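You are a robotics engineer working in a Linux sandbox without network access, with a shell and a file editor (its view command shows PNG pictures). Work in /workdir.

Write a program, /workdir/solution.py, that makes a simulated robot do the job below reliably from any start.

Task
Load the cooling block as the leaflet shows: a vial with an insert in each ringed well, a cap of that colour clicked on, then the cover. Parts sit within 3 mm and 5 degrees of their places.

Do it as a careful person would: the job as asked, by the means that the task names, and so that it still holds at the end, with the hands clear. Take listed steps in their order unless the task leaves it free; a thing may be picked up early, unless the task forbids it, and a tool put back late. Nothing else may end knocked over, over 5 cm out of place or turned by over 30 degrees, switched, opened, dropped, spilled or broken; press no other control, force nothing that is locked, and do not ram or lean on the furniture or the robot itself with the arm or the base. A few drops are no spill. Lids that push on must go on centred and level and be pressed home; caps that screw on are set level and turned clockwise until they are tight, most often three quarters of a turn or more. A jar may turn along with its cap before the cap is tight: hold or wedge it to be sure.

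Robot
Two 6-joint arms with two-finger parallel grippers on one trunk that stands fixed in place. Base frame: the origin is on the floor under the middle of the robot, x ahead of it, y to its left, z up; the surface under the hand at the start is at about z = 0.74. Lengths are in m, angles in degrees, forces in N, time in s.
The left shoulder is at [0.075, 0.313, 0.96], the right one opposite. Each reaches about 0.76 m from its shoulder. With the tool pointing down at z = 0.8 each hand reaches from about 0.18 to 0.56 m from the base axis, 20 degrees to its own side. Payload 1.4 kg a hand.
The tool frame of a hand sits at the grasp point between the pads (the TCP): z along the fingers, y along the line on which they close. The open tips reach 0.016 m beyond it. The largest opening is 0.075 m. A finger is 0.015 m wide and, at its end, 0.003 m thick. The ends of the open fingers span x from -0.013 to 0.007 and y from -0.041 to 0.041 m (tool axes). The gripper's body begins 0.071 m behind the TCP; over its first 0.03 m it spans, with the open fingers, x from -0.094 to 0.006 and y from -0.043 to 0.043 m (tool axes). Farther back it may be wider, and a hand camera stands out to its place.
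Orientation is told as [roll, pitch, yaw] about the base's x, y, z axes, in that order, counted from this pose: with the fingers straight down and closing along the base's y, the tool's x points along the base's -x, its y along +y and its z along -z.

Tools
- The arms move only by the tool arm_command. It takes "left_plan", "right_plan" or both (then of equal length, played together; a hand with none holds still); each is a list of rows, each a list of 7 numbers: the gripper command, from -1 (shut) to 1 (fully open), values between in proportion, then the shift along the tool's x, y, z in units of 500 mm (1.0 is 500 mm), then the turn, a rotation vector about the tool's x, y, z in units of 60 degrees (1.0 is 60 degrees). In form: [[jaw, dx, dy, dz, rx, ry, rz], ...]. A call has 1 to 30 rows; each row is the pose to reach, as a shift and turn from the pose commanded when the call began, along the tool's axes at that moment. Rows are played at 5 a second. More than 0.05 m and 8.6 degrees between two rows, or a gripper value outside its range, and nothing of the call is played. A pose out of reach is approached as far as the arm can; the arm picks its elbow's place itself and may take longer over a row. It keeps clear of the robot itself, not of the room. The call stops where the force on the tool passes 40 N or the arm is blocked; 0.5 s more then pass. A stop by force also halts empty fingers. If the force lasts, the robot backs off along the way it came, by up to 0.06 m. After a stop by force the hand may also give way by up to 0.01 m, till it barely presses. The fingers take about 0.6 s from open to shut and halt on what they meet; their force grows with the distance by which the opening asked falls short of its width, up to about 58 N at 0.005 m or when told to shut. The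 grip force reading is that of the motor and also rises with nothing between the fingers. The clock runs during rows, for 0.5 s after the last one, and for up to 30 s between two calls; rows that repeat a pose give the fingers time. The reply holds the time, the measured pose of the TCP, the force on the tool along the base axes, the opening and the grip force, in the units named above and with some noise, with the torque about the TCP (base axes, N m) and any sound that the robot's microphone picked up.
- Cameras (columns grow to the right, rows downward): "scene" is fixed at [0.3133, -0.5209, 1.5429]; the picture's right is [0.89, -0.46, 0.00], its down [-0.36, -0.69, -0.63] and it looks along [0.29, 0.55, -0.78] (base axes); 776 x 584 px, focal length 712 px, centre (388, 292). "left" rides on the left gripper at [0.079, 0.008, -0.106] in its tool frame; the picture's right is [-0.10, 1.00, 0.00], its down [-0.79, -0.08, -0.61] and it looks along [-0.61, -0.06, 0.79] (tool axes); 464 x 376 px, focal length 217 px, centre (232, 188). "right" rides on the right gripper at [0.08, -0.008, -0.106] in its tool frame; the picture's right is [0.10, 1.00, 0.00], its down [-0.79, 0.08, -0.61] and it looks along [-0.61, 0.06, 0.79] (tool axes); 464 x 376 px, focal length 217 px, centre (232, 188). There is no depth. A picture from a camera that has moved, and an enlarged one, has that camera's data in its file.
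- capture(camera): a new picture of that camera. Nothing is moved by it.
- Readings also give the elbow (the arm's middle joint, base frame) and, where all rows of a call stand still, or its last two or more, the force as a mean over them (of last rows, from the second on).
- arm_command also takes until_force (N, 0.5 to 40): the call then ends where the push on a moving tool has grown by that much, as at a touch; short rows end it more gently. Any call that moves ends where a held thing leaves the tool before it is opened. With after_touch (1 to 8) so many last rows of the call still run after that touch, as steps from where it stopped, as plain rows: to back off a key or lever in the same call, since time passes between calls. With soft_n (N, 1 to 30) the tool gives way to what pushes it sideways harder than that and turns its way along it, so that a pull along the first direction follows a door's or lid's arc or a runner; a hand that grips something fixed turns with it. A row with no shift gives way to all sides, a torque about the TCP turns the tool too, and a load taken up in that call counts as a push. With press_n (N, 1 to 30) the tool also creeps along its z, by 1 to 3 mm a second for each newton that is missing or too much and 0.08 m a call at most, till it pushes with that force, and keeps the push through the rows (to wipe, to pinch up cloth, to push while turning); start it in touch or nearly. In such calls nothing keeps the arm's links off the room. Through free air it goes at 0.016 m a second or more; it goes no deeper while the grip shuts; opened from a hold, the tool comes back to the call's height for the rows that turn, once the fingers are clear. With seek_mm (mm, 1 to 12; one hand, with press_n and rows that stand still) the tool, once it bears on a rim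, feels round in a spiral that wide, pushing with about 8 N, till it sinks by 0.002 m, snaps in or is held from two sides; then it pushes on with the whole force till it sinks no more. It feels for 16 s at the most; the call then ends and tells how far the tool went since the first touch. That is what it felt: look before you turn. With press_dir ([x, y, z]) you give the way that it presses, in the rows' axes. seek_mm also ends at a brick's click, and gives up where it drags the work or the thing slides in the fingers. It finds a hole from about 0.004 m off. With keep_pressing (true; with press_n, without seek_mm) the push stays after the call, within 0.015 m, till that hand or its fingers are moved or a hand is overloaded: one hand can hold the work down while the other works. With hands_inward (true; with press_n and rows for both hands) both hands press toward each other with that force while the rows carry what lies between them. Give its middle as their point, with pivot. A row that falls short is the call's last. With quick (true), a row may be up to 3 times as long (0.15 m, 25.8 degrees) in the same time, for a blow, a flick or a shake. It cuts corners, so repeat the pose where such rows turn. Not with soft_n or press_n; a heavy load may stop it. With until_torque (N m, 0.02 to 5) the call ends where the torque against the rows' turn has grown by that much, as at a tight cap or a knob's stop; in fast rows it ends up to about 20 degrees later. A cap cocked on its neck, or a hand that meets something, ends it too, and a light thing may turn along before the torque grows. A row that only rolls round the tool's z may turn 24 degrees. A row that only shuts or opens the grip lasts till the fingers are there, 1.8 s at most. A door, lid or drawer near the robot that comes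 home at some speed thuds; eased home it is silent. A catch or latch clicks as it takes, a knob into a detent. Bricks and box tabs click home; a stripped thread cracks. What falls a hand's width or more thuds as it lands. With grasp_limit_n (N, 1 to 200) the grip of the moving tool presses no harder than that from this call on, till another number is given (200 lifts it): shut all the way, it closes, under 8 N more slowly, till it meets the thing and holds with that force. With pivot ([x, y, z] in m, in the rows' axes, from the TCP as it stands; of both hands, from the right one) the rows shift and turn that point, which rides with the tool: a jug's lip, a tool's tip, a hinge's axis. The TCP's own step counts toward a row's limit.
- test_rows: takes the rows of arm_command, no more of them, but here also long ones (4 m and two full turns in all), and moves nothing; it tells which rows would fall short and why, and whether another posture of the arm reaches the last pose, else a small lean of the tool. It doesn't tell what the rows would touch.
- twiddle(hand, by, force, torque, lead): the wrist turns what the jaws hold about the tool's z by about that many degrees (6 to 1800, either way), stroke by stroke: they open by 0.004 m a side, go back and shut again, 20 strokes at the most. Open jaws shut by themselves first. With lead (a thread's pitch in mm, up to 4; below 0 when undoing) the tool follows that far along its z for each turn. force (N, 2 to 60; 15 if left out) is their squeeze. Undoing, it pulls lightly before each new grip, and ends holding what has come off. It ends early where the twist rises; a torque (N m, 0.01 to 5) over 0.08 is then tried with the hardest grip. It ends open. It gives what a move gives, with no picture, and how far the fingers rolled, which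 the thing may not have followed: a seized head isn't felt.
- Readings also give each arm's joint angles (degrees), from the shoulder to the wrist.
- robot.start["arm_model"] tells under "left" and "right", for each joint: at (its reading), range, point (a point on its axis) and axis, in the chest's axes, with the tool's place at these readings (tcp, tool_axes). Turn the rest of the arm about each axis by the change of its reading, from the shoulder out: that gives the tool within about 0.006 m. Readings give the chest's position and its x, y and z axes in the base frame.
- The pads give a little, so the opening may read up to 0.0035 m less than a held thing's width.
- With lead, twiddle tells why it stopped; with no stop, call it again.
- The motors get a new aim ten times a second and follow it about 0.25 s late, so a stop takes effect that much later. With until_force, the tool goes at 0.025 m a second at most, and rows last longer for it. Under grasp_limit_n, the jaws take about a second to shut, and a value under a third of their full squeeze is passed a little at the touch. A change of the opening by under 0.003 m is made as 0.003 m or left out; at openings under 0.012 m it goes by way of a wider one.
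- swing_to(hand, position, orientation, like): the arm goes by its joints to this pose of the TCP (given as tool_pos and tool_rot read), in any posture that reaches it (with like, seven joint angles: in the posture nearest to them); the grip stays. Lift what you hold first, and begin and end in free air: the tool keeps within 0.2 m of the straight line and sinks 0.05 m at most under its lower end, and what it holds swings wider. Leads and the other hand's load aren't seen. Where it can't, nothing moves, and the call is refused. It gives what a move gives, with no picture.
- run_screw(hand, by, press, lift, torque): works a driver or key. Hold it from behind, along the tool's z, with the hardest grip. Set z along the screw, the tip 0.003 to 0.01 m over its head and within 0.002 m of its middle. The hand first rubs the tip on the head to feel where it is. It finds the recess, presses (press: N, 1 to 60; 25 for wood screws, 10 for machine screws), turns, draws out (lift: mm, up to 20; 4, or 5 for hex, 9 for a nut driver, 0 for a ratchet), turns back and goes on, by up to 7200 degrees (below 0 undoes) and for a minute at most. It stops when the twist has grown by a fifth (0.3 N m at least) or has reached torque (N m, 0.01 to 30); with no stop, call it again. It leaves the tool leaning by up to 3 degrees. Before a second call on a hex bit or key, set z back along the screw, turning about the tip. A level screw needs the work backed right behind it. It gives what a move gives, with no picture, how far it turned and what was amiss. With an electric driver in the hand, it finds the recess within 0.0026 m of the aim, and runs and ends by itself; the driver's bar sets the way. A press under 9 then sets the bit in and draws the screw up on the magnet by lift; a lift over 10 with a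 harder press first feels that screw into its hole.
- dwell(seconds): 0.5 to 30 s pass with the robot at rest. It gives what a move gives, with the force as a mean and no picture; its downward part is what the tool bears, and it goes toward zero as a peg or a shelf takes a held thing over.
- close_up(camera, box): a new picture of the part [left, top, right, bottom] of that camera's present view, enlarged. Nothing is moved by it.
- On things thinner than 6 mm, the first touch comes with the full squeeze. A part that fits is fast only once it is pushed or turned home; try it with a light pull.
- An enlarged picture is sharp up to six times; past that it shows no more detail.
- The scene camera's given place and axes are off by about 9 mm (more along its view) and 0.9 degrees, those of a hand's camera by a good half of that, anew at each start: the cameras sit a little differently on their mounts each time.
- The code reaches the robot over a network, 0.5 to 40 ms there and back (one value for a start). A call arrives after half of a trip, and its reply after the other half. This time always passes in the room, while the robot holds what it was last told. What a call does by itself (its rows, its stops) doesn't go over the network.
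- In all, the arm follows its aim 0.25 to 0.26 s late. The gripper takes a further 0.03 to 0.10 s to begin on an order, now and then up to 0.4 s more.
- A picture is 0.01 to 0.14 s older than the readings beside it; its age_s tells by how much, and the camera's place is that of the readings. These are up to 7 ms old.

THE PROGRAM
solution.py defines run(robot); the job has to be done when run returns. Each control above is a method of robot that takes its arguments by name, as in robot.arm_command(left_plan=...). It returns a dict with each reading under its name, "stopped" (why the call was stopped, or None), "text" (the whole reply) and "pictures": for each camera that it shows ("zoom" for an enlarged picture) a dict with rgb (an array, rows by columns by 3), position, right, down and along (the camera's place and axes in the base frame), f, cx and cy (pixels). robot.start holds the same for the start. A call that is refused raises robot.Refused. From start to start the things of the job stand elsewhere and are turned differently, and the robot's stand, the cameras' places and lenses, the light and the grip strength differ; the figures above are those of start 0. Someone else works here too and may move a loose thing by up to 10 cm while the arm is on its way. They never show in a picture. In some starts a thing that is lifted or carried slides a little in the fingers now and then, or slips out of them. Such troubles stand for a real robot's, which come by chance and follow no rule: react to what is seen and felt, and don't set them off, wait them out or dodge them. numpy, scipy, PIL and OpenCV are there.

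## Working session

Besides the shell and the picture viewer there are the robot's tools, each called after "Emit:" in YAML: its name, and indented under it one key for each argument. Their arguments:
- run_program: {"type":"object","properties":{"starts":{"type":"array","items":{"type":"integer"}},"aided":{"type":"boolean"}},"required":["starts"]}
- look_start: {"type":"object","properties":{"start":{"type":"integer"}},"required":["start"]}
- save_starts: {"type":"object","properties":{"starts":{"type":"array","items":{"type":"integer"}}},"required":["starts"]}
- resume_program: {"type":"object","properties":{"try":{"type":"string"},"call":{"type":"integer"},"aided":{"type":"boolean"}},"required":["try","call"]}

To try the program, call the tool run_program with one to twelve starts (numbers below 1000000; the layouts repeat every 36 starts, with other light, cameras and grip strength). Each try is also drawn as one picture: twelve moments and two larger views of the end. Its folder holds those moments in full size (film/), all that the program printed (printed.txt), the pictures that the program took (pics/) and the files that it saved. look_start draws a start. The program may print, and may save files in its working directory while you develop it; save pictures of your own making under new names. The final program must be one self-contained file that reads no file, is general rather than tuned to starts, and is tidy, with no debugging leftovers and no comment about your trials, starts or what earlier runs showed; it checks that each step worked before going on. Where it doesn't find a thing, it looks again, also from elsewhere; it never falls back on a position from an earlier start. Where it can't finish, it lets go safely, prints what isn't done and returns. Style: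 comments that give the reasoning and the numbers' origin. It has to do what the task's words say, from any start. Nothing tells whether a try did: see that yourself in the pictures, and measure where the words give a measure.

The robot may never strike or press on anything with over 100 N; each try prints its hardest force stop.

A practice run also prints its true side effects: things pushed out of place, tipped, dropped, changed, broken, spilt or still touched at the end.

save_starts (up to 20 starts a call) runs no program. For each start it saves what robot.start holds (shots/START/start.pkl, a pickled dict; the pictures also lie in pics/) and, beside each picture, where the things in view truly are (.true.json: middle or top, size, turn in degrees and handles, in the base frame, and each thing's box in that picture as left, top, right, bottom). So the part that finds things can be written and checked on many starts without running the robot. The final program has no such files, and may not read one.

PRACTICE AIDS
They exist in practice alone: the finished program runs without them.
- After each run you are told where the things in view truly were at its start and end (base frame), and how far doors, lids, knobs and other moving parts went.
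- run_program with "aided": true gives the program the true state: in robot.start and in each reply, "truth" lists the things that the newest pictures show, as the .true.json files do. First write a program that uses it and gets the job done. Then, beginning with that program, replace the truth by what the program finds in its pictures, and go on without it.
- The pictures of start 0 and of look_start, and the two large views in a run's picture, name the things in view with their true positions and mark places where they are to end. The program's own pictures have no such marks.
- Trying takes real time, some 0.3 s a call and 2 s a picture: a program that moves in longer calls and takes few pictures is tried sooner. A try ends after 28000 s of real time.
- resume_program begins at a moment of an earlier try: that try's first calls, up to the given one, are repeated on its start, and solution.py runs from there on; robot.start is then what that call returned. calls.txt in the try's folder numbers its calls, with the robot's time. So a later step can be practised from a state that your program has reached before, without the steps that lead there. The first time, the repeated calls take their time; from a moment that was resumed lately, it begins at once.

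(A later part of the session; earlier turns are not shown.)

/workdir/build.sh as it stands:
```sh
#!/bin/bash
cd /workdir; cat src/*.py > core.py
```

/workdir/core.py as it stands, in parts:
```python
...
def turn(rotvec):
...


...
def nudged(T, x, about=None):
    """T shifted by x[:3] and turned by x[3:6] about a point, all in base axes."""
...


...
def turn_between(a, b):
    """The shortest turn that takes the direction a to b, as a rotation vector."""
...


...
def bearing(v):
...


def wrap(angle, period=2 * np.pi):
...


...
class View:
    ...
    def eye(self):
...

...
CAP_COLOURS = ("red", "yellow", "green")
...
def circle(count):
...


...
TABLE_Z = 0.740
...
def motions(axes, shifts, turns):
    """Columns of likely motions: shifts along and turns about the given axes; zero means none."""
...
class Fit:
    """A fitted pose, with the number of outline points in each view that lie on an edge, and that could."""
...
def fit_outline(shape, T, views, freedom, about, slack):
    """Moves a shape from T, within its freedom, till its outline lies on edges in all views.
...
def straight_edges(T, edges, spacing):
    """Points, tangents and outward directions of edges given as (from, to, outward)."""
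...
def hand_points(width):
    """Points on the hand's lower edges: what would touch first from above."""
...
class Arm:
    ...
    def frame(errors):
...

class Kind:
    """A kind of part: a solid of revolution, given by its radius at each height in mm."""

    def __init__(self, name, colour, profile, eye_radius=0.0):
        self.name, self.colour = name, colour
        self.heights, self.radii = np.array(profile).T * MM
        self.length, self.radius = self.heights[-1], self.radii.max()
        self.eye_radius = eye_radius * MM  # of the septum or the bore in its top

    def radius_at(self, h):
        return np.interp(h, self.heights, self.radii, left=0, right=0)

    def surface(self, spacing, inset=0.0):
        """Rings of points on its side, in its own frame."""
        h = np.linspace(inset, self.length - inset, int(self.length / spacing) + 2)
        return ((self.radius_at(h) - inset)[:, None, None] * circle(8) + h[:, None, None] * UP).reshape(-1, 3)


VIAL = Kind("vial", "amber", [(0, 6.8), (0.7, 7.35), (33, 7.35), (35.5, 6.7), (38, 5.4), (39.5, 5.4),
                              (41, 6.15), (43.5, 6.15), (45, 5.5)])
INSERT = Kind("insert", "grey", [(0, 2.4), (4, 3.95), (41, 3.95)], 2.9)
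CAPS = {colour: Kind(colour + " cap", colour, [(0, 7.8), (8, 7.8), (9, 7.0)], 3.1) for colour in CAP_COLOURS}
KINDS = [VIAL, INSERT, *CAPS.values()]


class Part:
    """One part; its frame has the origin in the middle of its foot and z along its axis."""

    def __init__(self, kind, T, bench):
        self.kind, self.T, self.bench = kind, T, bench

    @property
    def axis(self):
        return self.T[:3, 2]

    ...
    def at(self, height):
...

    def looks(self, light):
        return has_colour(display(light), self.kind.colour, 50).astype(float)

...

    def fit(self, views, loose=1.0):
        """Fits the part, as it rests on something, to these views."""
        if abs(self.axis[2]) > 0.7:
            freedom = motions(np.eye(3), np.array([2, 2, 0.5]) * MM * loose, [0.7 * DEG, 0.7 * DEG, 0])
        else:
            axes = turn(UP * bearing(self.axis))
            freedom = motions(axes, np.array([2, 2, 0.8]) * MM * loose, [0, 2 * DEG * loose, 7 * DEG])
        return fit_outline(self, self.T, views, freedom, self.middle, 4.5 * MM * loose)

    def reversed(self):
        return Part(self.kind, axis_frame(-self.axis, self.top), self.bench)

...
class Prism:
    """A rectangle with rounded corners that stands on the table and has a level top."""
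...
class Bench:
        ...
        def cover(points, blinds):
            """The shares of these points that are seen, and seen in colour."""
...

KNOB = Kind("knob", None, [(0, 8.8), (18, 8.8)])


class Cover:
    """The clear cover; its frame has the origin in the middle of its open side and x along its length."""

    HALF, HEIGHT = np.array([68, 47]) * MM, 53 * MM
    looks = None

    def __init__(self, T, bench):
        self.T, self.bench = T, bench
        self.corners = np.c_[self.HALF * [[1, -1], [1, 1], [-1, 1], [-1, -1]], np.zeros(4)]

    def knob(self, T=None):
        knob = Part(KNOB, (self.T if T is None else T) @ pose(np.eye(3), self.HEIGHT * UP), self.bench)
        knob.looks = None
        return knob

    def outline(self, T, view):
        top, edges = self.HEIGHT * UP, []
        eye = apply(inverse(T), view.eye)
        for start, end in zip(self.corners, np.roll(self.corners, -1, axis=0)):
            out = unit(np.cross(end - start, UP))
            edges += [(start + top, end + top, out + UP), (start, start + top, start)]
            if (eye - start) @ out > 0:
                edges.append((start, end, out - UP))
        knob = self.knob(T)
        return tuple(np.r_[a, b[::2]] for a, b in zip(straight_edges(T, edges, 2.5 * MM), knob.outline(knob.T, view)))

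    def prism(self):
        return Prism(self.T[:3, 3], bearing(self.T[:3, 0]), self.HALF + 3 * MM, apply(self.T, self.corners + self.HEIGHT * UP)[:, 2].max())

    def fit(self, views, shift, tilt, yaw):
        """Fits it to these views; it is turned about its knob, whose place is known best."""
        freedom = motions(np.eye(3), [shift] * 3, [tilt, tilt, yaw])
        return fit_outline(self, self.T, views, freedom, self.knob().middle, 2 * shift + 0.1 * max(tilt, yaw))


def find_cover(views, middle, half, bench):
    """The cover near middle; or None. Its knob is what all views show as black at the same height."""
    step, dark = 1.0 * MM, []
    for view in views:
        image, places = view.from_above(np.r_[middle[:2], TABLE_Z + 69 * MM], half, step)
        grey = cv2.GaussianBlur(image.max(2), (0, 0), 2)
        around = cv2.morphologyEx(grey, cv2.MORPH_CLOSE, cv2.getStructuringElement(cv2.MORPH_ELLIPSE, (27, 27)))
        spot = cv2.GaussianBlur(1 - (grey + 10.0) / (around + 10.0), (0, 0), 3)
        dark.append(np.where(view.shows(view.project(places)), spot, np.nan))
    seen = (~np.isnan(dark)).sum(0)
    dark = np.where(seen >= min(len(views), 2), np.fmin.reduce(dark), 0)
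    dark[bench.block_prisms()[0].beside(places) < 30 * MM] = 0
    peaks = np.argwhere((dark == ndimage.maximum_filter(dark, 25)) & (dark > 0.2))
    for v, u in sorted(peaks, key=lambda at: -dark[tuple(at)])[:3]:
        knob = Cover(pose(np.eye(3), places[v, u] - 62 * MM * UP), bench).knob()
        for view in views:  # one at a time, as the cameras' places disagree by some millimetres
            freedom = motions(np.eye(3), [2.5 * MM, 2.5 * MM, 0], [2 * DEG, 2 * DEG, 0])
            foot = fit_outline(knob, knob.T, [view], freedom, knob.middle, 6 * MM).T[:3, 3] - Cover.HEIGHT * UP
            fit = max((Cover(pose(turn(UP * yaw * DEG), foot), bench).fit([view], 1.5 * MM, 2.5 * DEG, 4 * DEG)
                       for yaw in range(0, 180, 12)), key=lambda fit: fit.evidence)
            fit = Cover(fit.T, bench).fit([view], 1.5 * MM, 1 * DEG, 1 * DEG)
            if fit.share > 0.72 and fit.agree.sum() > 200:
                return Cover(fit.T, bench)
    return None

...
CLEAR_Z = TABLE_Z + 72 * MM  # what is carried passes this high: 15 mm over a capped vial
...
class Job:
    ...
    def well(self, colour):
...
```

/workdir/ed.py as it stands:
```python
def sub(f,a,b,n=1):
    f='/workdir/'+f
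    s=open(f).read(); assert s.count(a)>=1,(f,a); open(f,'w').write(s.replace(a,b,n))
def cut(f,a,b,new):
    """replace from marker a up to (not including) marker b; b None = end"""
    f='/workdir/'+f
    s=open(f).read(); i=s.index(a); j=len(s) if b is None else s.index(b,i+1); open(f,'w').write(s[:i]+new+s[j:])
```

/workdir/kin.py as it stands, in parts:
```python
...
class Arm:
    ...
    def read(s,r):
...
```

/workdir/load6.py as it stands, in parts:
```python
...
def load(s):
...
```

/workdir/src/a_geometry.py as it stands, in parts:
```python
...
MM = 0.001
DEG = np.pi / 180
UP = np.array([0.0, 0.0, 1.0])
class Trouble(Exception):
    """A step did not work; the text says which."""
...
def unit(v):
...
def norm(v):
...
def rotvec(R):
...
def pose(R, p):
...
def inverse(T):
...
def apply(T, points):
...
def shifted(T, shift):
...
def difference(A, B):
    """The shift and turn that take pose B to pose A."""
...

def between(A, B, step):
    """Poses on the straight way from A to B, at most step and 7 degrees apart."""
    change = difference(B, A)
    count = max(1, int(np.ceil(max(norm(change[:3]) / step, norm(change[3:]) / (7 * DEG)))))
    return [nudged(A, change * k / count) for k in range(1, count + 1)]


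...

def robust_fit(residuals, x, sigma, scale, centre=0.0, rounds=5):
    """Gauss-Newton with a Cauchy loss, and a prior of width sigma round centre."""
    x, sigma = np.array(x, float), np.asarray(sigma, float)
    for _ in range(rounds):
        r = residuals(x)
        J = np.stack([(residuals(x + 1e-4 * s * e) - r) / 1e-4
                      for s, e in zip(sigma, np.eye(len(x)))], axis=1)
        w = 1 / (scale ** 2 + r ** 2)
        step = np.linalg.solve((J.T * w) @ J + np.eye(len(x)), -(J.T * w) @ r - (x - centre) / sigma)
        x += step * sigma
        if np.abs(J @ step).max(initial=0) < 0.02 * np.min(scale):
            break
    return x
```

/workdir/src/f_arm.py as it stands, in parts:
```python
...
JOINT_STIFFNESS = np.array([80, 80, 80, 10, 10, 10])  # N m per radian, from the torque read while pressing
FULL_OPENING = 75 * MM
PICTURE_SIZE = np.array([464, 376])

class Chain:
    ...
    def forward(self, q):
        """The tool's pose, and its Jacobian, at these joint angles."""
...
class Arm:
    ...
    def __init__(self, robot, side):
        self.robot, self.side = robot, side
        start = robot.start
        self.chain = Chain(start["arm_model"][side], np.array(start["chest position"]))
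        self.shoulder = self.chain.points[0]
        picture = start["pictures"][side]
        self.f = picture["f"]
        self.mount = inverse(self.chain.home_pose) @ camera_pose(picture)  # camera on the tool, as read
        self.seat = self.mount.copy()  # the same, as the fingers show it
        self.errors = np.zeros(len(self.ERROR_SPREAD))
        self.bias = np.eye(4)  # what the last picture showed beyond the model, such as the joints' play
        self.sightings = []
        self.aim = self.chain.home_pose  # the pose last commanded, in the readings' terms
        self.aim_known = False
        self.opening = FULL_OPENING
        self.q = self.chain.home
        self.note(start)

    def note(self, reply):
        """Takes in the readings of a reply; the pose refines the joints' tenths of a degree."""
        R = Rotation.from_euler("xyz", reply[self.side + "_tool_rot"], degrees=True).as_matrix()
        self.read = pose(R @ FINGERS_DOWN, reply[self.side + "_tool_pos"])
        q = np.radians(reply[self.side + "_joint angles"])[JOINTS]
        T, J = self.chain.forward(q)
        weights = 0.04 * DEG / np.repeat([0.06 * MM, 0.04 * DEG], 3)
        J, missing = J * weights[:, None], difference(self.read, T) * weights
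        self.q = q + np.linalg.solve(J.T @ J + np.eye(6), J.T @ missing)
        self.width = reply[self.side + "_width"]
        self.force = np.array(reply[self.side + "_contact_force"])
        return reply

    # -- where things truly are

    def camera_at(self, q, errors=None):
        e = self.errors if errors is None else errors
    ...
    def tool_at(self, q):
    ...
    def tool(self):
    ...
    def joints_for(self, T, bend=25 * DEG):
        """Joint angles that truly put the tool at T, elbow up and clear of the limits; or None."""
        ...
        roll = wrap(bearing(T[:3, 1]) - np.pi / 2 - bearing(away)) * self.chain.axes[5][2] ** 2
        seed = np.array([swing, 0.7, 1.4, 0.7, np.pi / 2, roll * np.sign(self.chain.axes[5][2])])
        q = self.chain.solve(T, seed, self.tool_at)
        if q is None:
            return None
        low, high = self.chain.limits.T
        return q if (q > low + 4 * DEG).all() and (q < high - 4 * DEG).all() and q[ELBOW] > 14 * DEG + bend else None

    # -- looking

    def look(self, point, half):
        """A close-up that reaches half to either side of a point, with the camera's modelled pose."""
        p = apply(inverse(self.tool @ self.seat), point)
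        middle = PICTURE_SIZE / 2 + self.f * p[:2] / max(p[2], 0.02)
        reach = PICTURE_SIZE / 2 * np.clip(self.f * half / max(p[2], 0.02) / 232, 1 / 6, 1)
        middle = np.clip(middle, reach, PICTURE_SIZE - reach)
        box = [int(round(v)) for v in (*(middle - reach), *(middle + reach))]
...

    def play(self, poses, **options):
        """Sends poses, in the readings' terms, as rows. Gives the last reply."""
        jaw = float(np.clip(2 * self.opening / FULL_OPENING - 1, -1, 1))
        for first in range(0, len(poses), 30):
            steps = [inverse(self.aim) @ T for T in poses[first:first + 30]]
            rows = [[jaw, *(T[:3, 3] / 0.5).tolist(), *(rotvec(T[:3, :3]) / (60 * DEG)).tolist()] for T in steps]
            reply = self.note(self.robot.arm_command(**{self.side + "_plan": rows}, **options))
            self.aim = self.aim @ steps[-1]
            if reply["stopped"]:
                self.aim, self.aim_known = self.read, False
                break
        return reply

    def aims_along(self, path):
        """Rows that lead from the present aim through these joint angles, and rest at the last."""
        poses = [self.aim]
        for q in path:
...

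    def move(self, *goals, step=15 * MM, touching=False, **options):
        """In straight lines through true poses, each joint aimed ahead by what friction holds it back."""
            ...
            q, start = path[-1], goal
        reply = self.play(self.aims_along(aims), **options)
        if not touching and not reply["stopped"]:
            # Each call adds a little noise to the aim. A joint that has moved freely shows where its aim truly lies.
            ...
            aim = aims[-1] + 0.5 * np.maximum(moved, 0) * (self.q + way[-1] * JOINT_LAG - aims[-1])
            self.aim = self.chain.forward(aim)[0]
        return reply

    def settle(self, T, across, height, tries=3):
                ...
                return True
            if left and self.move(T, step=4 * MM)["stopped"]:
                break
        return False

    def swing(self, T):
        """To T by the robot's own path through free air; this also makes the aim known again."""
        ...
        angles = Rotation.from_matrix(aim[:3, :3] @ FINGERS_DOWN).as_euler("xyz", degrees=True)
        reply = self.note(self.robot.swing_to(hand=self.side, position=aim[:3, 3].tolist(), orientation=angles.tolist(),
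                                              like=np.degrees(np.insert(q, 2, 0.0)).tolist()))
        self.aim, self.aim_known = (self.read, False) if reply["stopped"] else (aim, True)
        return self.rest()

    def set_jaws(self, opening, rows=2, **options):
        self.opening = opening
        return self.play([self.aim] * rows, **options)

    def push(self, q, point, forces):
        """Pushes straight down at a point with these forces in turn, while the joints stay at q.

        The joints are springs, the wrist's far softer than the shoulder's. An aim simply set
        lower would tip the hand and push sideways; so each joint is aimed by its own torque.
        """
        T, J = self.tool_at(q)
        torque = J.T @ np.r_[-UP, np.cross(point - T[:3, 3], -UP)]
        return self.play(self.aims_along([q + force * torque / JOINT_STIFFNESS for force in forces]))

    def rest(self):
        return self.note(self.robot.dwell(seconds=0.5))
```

View /workdir/v/m.png

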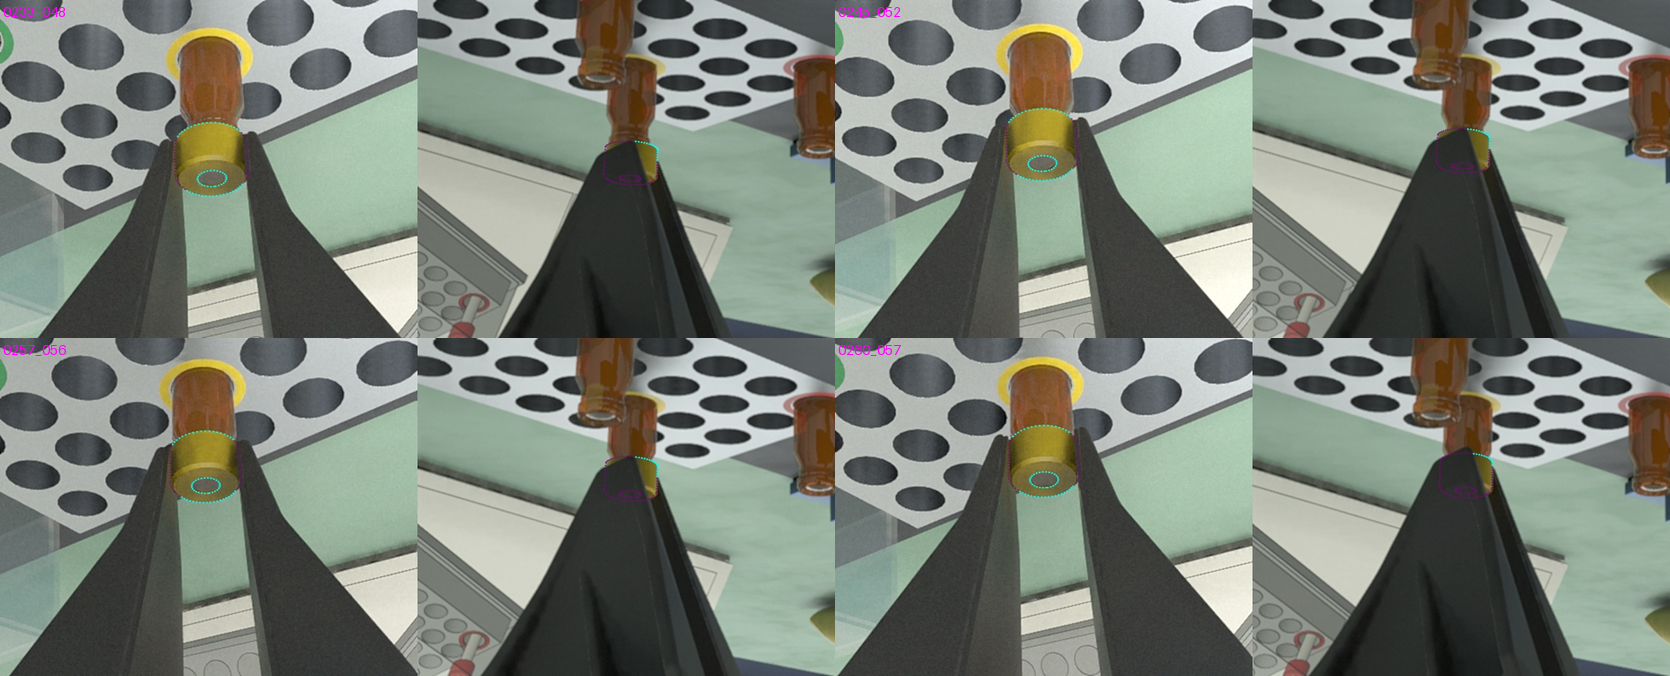

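```bash
cd /workdir && cp -r src src_proto && python - <<'E'
import pickle
s,log,_=pickle.load(open('runs/018_start8/calls.pkl','rb'))
print([ (i,r['heard']) for i,(n,k,r) in enumerate(log) if isinstance(r,dict) and 'heard' in r])
E
cat > e1.py <<'E'
from ed import sub,cut
# ---- geometry
sub('src/a_geometry.py','''def robust_fit(''','''def basis(axis, side):
    """Axes with z along axis and y as near to side as can be."""
    side = unit(side - (side @ axis) * axis)
    return np.c_[np.cross(side, axis), side, axis]


def robust_fit(''')
# ---- arm
sub('src/f_arm.py','''        self.opening = FULL_OPENING
        self.q =''','''        self.opening = FULL_OPENING  # as last asked for
        self.held = self.grip = None  # the thing in the hand, and its pose in the tool's axes
        self.heard = ""
        self.q =''')
sub('src/f_arm.py','''        self.force = np.array(reply[self.side + "_contact_force"])
        return reply
''','''        self.force = np.array(reply[self.side + "_contact_force"])
        self.heard += str(reply.get("heard", ""))
        if reply.get("stopped"):
            self.aim, self.aim_known = self.read, False
            raise Trouble(f"the {self.side} arm was stopped: {reply['stopped']}")
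''')
cut('src/f_arm.py','    def play(','    def aims_along','''    def play(self, poses, **options):
        """Sends poses, in the readings' terms, as rows."""
        jaw = float(np.clip(2 * self.opening / FULL_OPENING - 1, -1, 1))
        for first in range(0, len(poses), 30):
            steps = [inverse(self.aim) @ T for T in poses[first:first + 30]]
            rows = [[jaw, *(T[:3, 3] / 0.5).tolist(), *(rotvec(T[:3, :3]) / (60 * DEG)).tolist()] for T in steps]
            reply = self.robot.arm_command(**{self.side + "_plan": rows}, **options)
            self.aim = self.aim @ steps[-1]
            self.note(reply)

''')
sub('src/f_arm.py','touching=False, **options):','touching=False):')
sub('src/f_arm.py','''        reply = self.play(self.aims_along(aims), **options)
        if not touching and not reply["stopped"]:''','''        self.play(self.aims_along(aims))
        if not touching:''')
sub('src/f_arm.py','''            self.aim = self.chain.forward(aim)[0]
        return reply
''','''            self.aim = self.chain.forward(aim)[0]
''')
sub('src/f_arm.py','''            if left and self.move(T, step=4 * MM)["stopped"]:
                break
''','''            if left:
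                self.move(T, step=4 * MM)
''')
cut('src/f_arm.py','        reply = self.note(self.robot.swing_to(',"    def push(",'''        self.note(self.robot.swing_to(hand=self.side, position=aim[:3, 3].tolist(), orientation=angles.tolist(),
                                      like=np.degrees(np.insert(q, 2, 0.0)).tolist()))
        self.aim, self.aim_known = aim, True
        self.note(self.robot.dwell(seconds=0.5))

    def above(self, T, height=CLEAR_Z):
        """T, raised till neither the hand nor its load hangs below this height."""
        points = hand_points(self.opening)
        if self.held:
            points = np.r_[points, apply(self.grip, self.held.hull())]
        return shifted(T, UP * max(height - apply(T, points)[:, 2].min(), 0))

    def rise(self, height=CLEAR_Z):
        """Straight up into free air."""
        T = self.above(self.tool, height)
        if T[2, 3] > self.tool[2, 3] + 3 * MM:
            self.move(T, step=8 * MM)

    def travel(self, T):
        """Up, and across to above T."""
        self.rise()
        if not self.aim_known:
            self.swing(self.tool)
        self.bias = np.eye(4)
        stops = [self.tool, T]
        if norm(difference(T, self.tool)[3:]) > 100 * DEG:  # the shorter turn may lead past the wrist's limit
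            halfway = self.tool_at((self.q + self.joints_for(T, bend=0)) / 2)[0]
            stops.insert(1, pose(halfway[:3, :3], (T[:3, 3] + self.tool[:3, 3]) / 2))
        stops = [self.above(stop) for stop in stops]
        self.move(*[self.above(pose) for a, b in zip(stops, stops[1:]) for pose in between(a, b, 0.1, 21 * DEG)], step=35 * MM)

    def set_jaws(self, opening, rows=3, **options):
        self.opening = opening
        self.play([self.aim] * rows, **options)

    @property
    def gripping(self):
        """Whether something keeps the jaws from closing as far as they were told."""
        return self.width > self.opening + 0.8 * MM

''')
cut('src/f_arm.py','        return self.play(self.aims_along([q',None,'''        self.play(self.aims_along([q + force * torque / JOINT_STIFFNESS for force in forces]))

    def touch_down(self, T):
        """Lowers the hand to T and on till something holds it up; then takes the push off."""
        for beyond in (4 * MM, 8 * MM, 12 * MM):
            self.move(shifted(T, -beyond * UP), step=2.5 * MM, touching=True)
            if self.tool[2, 3] > T[2, 3] - beyond + 2.5 * MM:
                break
        self.push(self.q, T[:3, 3], [1])
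''')
sub('src/f_arm.py','''for pose in between(a, b, 0.1, 21 * DEG)]''','''for way in between(a, b, 0.1, 21 * DEG)]''')
sub('src/f_arm.py','''self.move(*[self.above(pose) for''','''self.move(*[self.above(way) for''')
sub('src/f_arm.py','''PICTURE_SIZE =''','''CLEAR_Z = TABLE_Z + 72 * MM  # hands and loads cross the bench this high: 15 mm over a capped vial
PICTURE_SIZE =''')
sub('src/f_arm.py','''    # -- looking
''','''    def reaches(self, T, bend=20 * DEG):
        """Whether the tool can be at T, and can come down to it from above."""
        return self.joints_for(T, bend) is not None and self.joints_for(shifted(T, 60 * MM * UP), bend / 2) is not None

    # -- looking
''')
sub('src/a_geometry.py','''def between(A, B, step):
    """Poses on the straight way from A to B, at most step and 7 degrees apart."""''','''def between(A, B, step, angle=7 * DEG):
    """Poses on the straight way from A to B, at most this step and angle apart."""''')
sub('src/a_geometry.py','norm(change[3:]) / (7 * DEG)','norm(change[3:]) / angle')
E
python e1.py && sed -n '/def move/,/def settle/p' src/f_arm.py; cat load6.py t12.py t13.py
```

```text
[(257, 'snap'), (311, 'snap'), (368, 'snap')]
    def move(self, *goals, step=15 * MM, touching=False):
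        """In straight lines through true poses, each joint aimed ahead by what friction holds it back."""
        first = q = self.q
        aims, start = [], self.tool
        for goal in goals:
            path = [q]
            for T in between(start, goal, step):
                path.append(self.chain.solve(T, path[-1], self.tool_at))
                if path[-1] is None:
                    raise Trouble(f"the {self.side} arm can't reach {np.round(T[:3, 3], 3)}")
            way = np.clip(np.gradient(path, axis=0) * len(path) / (0.4 * JOINT_LAG), -1, 1)
            aims += list(path + way * JOINT_LAG)
            q, start = path[-1], goal
        self.play(self.aims_along(aims))
        if not touching:
            # Each call adds a little noise to the aim. A joint that has moved freely shows where its aim truly lies.
            moved = np.clip((self.q - first) / (0.15 * DEG), -1, 1) * way[-1]
            aim = aims[-1] + 0.5 * np.maximum(moved, 0) * (self.q + way[-1] * JOINT_LAG - aims[-1])
            self.aim = self.chain.forward(aim)[0]

    def settle(self, T, across, height, tries=3):
import pickle,glob
from core import *
import core
def load(s):
    views,block,T=pickle.load(open(sorted(glob.glob(f'runs/*_start{s}/exp.pkl'))[-1],'rb'))
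    for v in views: v.light=cv2.GaussianBlur(LINEAR[v.rgb],(0,0),0.7)
    return views,block,T
from load6 import *
import viz
from mont import mont
def truthpose(block,T):
    c=T['clear block cover']; b=T['vial cooling block']
    dy=wrap(bearing(block[:3,0])-b['yaw']*DEG,np.pi)
    p=flat(block[:3,3])+turn(UP*dy)@flat(np.array(c['centre'])-b['centre'])+UP*(c['centre'][2]-0.0355)
    return pose(turn(UP*(c['yaw']*DEG+dy)),p)
def box(a,b,z0,z1):
    C=np.array([[a,-b,0],[a,b,0],[-a,b,0],[-a,-b,0]])*MM; P=[]
    for p,q in zip(C,np.roll(C,-1,0)):
        P+=[along_line(p+z*MM*UP,q+z*MM*UP,4*MM) for z in (z0,z1)]+[along_line(p+z0*MM*UP,p+z1*MM*UP,4*MM)]
    return np.concatenate(P)
if __name__=='__main__':
    views,block,T=load(66); C=truthpose(block,T); C[2,3]=0.748; ims=[]
    for v in views[3:5]:
        g=v.rgb.astype(np.float32); b=cv2.GaussianBlur(g,(0,0),12); v.rgb=np.clip(128+3.5*(cv2.GaussianBlur(g,(0,0),0.8)-b),0,255).astype(np.uint8)
        knob=np.r_[circle(20)*8*MM+0.071*UP,circle(20)*8*MM+0.057*UP]
        ims.append(viz.draw(v,[(apply(C,box(68,47,0,57)),(255,0,0)),(apply(C,knob),(255,255,0))],2,1))
    mont(ims,'v/m.png',2,0.85)
from t12 import *
import time,sys
np.set_printoptions(precision=2,suppress=True,linewidth=200)
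ims=[];labs=[]
for s in (39,101,50,64,55,60,66):
    views,block,T=load(s); b=Bench(); b.block=block; t=time.time()
    c=find_cover(views[:3],flat(block[:3,3])+[0,-.2,0],0.17,b)
    if c is None: print(s,None); continue
    tr=truthpose(block,T)
    def rep(C): return np.r_[(apply(C,0.0355*UP)-apply(tr,0.0355*UP))*1000,wrap(bearing(C[:3,0])-bearing(tr[:3,0]),np.pi)/DEG,np.arccos(C[2,2])/DEG]
    print(s,rep(c.T),'tilt',T['clear block cover']['tilt'],round(time.time()-t,1))
    for v in views[3:]:
        f=c.fit([v],1.5*MM,1*DEG,1*DEG); print('     ',f.share,rep(f.T))
    ims.append(viz.draw(views[-1],[(c.outline(f.T,views[-1])[0],(255,0,0))],1.5,1)); labs.append(str(s))
mont(ims,'v/m.png',4,0.57,labs)
```

```bash
cd /workdir && cat > e2.py <<'E'
from ed import sub,cut
cut('src/g_parts.py','class Kind:','class Part:','''class Kind:
    """A kind of part: a solid of revolution, given by its radius at each height. Sizes are given in mm.

    grip_height is where on its axis the pads take it, force how hard, depth how far the hand
    takes its foot past the rim of its place, eye_radius that of the septum or bore in its top.
    """

    def __init__(self, name, colour, profile, grip_height=0.0, force=0.0, depth=0.0, eye_radius=0.0):
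        self.name, self.colour, self.force = name, colour, force
        self.heights, self.radii = np.array(profile).T * MM
        self.length, self.radius = self.heights[-1], self.radii.max()
        self.grip_height, self.depth, self.eye_radius = grip_height * MM, depth * MM, eye_radius * MM
        self.topples_at = np.arctan2(self.radii[0], self.length / 2)

    def radius_at(self, h):
        return np.interp(h, self.heights, self.radii, left=0, right=0)

    def surface(self, spacing, inset=0.0):
        """Rings of points on its side, in its own frame."""
        h = np.linspace(inset, self.length - inset, int(self.length / spacing) + 2)
        return ((self.radius_at(h) - inset)[:, None, None] * circle(8) + h[:, None, None] * UP).reshape(-1, 3)


# Each is taken high enough for the fingertips to stay above what it goes into. A well is 18 mm
# deep; a cap needs about 15 N to snap on, so its grip must hold more than that by friction.
VIAL = Kind("vial", "amber", [(0, 6.8), (0.7, 7.35), (33, 7.35), (35.5, 6.7), (38, 5.4), (39.5, 5.4), (41, 6.15),
                              (43.5, 6.15), (45, 5.5)], grip_height=28, force=20, depth=17)
INSERT = Kind("insert", "grey", [(0, 2.4), (4, 3.95), (41, 3.95)], grip_height=36, force=20, depth=28, eye_radius=2.9)
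CAPS = {colour: Kind(colour + " cap", colour, [(0, 7.8), (8, 7.8), (9, 7.0)], grip_height=6, force=40, depth=7.5,
                     eye_radius=3.1) for colour in CAP_COLOURS}
STOCK = {VIAL: 3, INSERT: 3, **{cap: 1 for cap in CAPS.values()}}


''')
sub('src/g_parts.py','''    def looks(self, light):''','''    def hull(self):
        return self.kind.surface(20 * MM)

    def rim_heights(self):
        """The heights of the lowest and the highest point of its foot."""
        hull = self.hull()
        z = apply(self.T, hull[hull[:, 2] < MM])[:, 2]
        return z.min(), z.max()

    def squared(self, foot):
        """The nearest pose in which it stands fit for its place, with its foot here."""
        return pose(turn(turn_between(self.axis, UP)) @ self.T[:3, :3], foot)

    def looks(self, light):''')
cut('src/g_parts.py','    def fit(self, views, loose=1.0):','    def reversed','''    def fit(self, views, loose=1.0, height=0.5 * MM):
        """Fits the part to these views as it rests on something whose height is known so well."""
        shifts = np.array([2 * MM * loose, 2 * MM * loose, height])
        if abs(self.axis[2]) > 0.7:
            freedom = motions(np.eye(3), shifts, [0.7 * DEG, 0.7 * DEG, 0])
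        else:
            freedom = motions(turn(UP * bearing(self.axis)), shifts, [0, 2 * DEG * loose, 7 * DEG])
        return fit_outline(self, self.T, views, freedom, self.middle, 4.5 * MM * loose)

    def fit_held(self, views, tool):
        """Fits the part as the pads hold it; with more freedom if it seems to have slid along them."""
        best = Fit(self.T, [0], [999])
        for slide in (1, 3, 1):
            shifts, turns = np.array([1.5 * slide, 0.6, 1.5 * slide]) * MM, np.array([1, 2 * slide ** 1.5, 1]) * DEG
            fit = fit_outline(self, best.T, views, motions(tool[:3, :3], shifts, turns), self.at(self.kind.grip_height),
                              4 * MM * slide)
            if fit.evidence > best.evidence + 4:
                best = fit
            if slide == 1 and best.share > 0.85:
                break
        return best

''')
cut('src/h_cover.py','KNOB = Kind','def find_cover','''KNOB = Kind("knob", None, [(0, 8.8), (18, 8.8)])
COVER = Kind("cover", None, [(0, 8.8), (71, 8.8)], grip_height=62.5, force=30, depth=18)  # the hand meets only the knob


class Cover(Part):
    """The clear cover, with x along its length."""

    HALF, HEIGHT, WALL = np.array([68, 47]) * MM, 53 * MM, 3 * MM
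    looks = None

    def __init__(self, T, bench):
        super().__init__(COVER, T, bench)

    def corners(self, inset=0.0):
        return np.c_[(self.HALF - inset) * [[1, -1], [1, 1], [-1, 1], [-1, -1]], np.zeros(4)]

    def hull(self):
        return np.r_[self.corners(), self.corners() + self.HEIGHT * UP]

    def squared(self, foot):
        yaw = bearing(self.T[:3, 0])
        return pose(turn(UP * (yaw + wrap(bearing(self.bench.block[:3, 0]) - yaw, np.pi))), foot)

    def knob(self, T=None):
        knob = Part(KNOB, (self.T if T is None else T) @ pose(np.eye(3), self.HEIGHT * UP), self.bench)
        knob.looks = None
        return knob

    def outline(self, T, view):
        """The walls' outer and inner edges both show; with the outer ones alone it could be fitted a wall off."""
        eye, edges = apply(inverse(T), view.eye), []
        for inset in (0, self.WALL):
            top, corners = (self.HEIGHT - inset) * UP, self.corners(inset)
            for start, end in zip(corners, np.roll(corners, -1, axis=0)):
                out = unit(np.cross(end - start, UP))
                edges.append((start + top, end + top, out + UP))
                if not inset:
                    edges.append((start, start + top, start))
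                if inset or (eye - start) @ out > 0:
                    edges.append((start, end, out - UP))
        knob = self.knob(T)
        return tuple(np.r_[a, b[::2]] for a, b in zip(straight_edges(T, edges, 3 * MM), knob.outline(knob.T, view)))

    def prism(self):
        return Prism(self.T[:3, 3], bearing(self.T[:3, 0]), self.HALF + 3 * MM, apply(self.T, self.hull())[:, 2].max())

    def fit_from(self, T, views, spread):
        """One fit from T. It is turned about its knob, whose place is known best."""
        freedom = motions(np.eye(3), spread[:3], spread[3:])
        return fit_outline(self, T, views, freedom, self.knob(T).middle, 2 * spread[0] + 0.1 * spread[3:].max())

    def fit(self, views, loose=1.0, height=1.5 * MM):
        """The best of several fits from round about, since its many parallel edges mislead a single one."""
        spread = np.r_[1.5 * MM * loose, 1.5 * MM * loose, height, [1.2 * DEG * loose] * 3]
        best = self.fit_from(self.T, views, spread)
        for k, x in enumerate(np.random.default_rng(0).normal(size=(12, 6))):
            start = nudged(self.T, x * spread, self.knob().middle) if k < 8 else nudged(best.T, 0.4 * x * spread)
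            best = max(best, self.fit_from(start, views, 0.7 * spread), key=lambda fit: fit.evidence)
        return best

    def fit_held(self, views, tool):
        fit = self.fit(views, 0.8)
        return fit if fit.share > 0.6 else max(fit, self.fit(views, 2.5, 4 * MM), key=lambda fit: fit.evidence)


''')
cut('src/h_cover.py','            fit = max((Cover(pose(turn',None,'''            cover, spread = Cover(np.eye(4), bench), np.r_[[1.5 * MM] * 3, 2.5 * DEG, 2.5 * DEG, 4 * DEG]
            cover.T = max((cover.fit_from(pose(turn(UP * yaw * DEG), foot), [view], spread) for yaw in range(0, 180, 12)),
                          key=lambda fit: fit.evidence).T
            fit = cover.fit([view], 1.5)
            if fit.share > 0.68 and fit.agree.sum() > 200:
                return Cover(fit.T, bench)
    return None
''')
sub('t13.py','c.fit([v],1.5*MM,1*DEG,1*DEG)','c.fit([v])')
E
python e2.py && ./build.sh && python - <<'E'
import re
s=open('/workdir/core.py').read()
E
sed -i 's/^KINDS = .*$//' src/g_parts.py; grep -n "KINDS\|GRIP_HEIGHT" src/*.py | head; ./build.sh; time python t13.py
```

```text
src/i_grasps.py:7:GRIP_HEIGHT = {VIAL: 28 * MM, INSERT: 36 * MM, **{cap: 6 * MM for cap in CAPS.values()}}
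src/i_grasps.py:39:                grasps.append(Grasp(part, natural + swing * DEG, lean * DEG, opening, GRIP_HEIGHT[part.kind], forward * MM))
src/j_job.py:156:        bench.parts = [part for kind in KINDS for part in bench.search(kind, views, middle, 0.15, 3 if kind in (VIAL, INSERT) else 1)]
39 [ 1.3  -1.1  -0.88  0.58  4.58] tilt 5 1.8
      0.9136960600375235 [5.27 1.15 0.34 0.39 4.43]
      0.8271119842829077 [ 0.52 -1.23  0.08  0.27  4.88]
101 [-4.5  -1.69 -6.4   0.39  5.25] tilt 5 1.8
      0.510934393638171 [-5.35 -0.61 -0.27  0.24  4.65]
      0.7819420783645656 [ 1.4   1.61 -0.01  0.01  4.82]
50 [-0.24 -1.68 -0.06  0.02  5.78] tilt 6 1.5
      0.9005524861878453 [ 0.11 -1.89 -0.93 -0.18  5.32]
      0.8344086021505376 [-1.54 -2.11 -1.06 -0.35  5.54]
64 [-13.64 -27.36  -0.86  -8.04   6.19] tilt 6 1.8
      0.8415032679738562 [-15.87 -33.03  -0.31  -8.21   6.28]
      0.79296875 [-14.87 -27.97   0.15  -8.35   6.02]
55 [-0.82 -1.02 -1.08  0.09  4.35] tilt 5 7.0
      0.87893864013267 [-3.18 -1.57 -0.24 -0.07  4.52]
      0.7909090909090909 [-2.59 -3.99 -0.78 -0.17  4.55]
60 [ 0.19 -0.16 -2.26  0.14  5.53] tilt 5 2.2
      0.8097345132743363 [ 0.26  0.42 -1.49 -0.18  5.49]
      0.7784810126582279 [-0.06 -2.01 -2.53  0.    5.67]
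66 [-0.43 -1.69 -0.79  0.43  0.52] tilt 0 1.9
      0.8628884826325411 [ 0.29 -1.5  -0.06  0.37  0.32]
      0.7796901893287436 [-0.3  -2.25  0.42  0.36  0.37]
real	0m29.109s
user	0m54.373s
sys	0m2.344s
```

```bash
cd /workdir && cat runs/020_start64/printed.txt | head -20; cat exp6.py; python - <<'E'
from load6 import *
v,b,T=load(64); print(T['clear block cover'],T['vial cooling block'],b)
E
```

```text
3 4 4
"""record cover views"""
import pickle, numpy as np
from core import *
import harness,dev
def run(robot):
    r=harness.Logged(robot); job,f=dev.make(r)
    job.get_bearings(); arm=job.right; views=[]
    mid=flat(job.bench.block[:3,3])+[0,-0.2,0.78]
    views=job.views_of(arm,mid,0.19); print(len(views),len(job.left.sightings),len(arm.sightings))
    T={t['name']:t for t in robot.start['truth']}
    if 'clear block cover' in T:
        p=np.array(T['clear block cover']['centre']); p[:2]+=job.bench.block[:2,3]-T['vial cooling block']['centre'][:2]
        for sw in (0,45):
            if job.visit(arm,p+[0,0,0.07],sw,25): views.append(arm.look(p,0.11))
    for v in views: v.light=None
    pickle.dump((views,job.bench.block,T),open('exp.pkl','wb')); r.save()
{'name': 'clear block cover', 'centre': [0.565, -0.213, 0.783], 'size': [0.136, 0.094, 0.071], 'yaw': -48.0, 'tilt': 6, 'foot_top_z': [0.74, 0.826]} {'name': 'vial cooling block', 'centre': [0.54, 0.04, 0.753], 'size': [0.142, 0.1, 0.026], 'yaw': -90.0, 'tilt': 0, 'foot_top_z': [0.74, 0.766]} [[ 0.15734037  0.98754443  0.          0.54855188]
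 [-0.98754443  0.15734037  0.          0.04251884]
 [ 0.          0.          1.          0.766     ]
 [ 0.          0.          0.          1.        ]]
```

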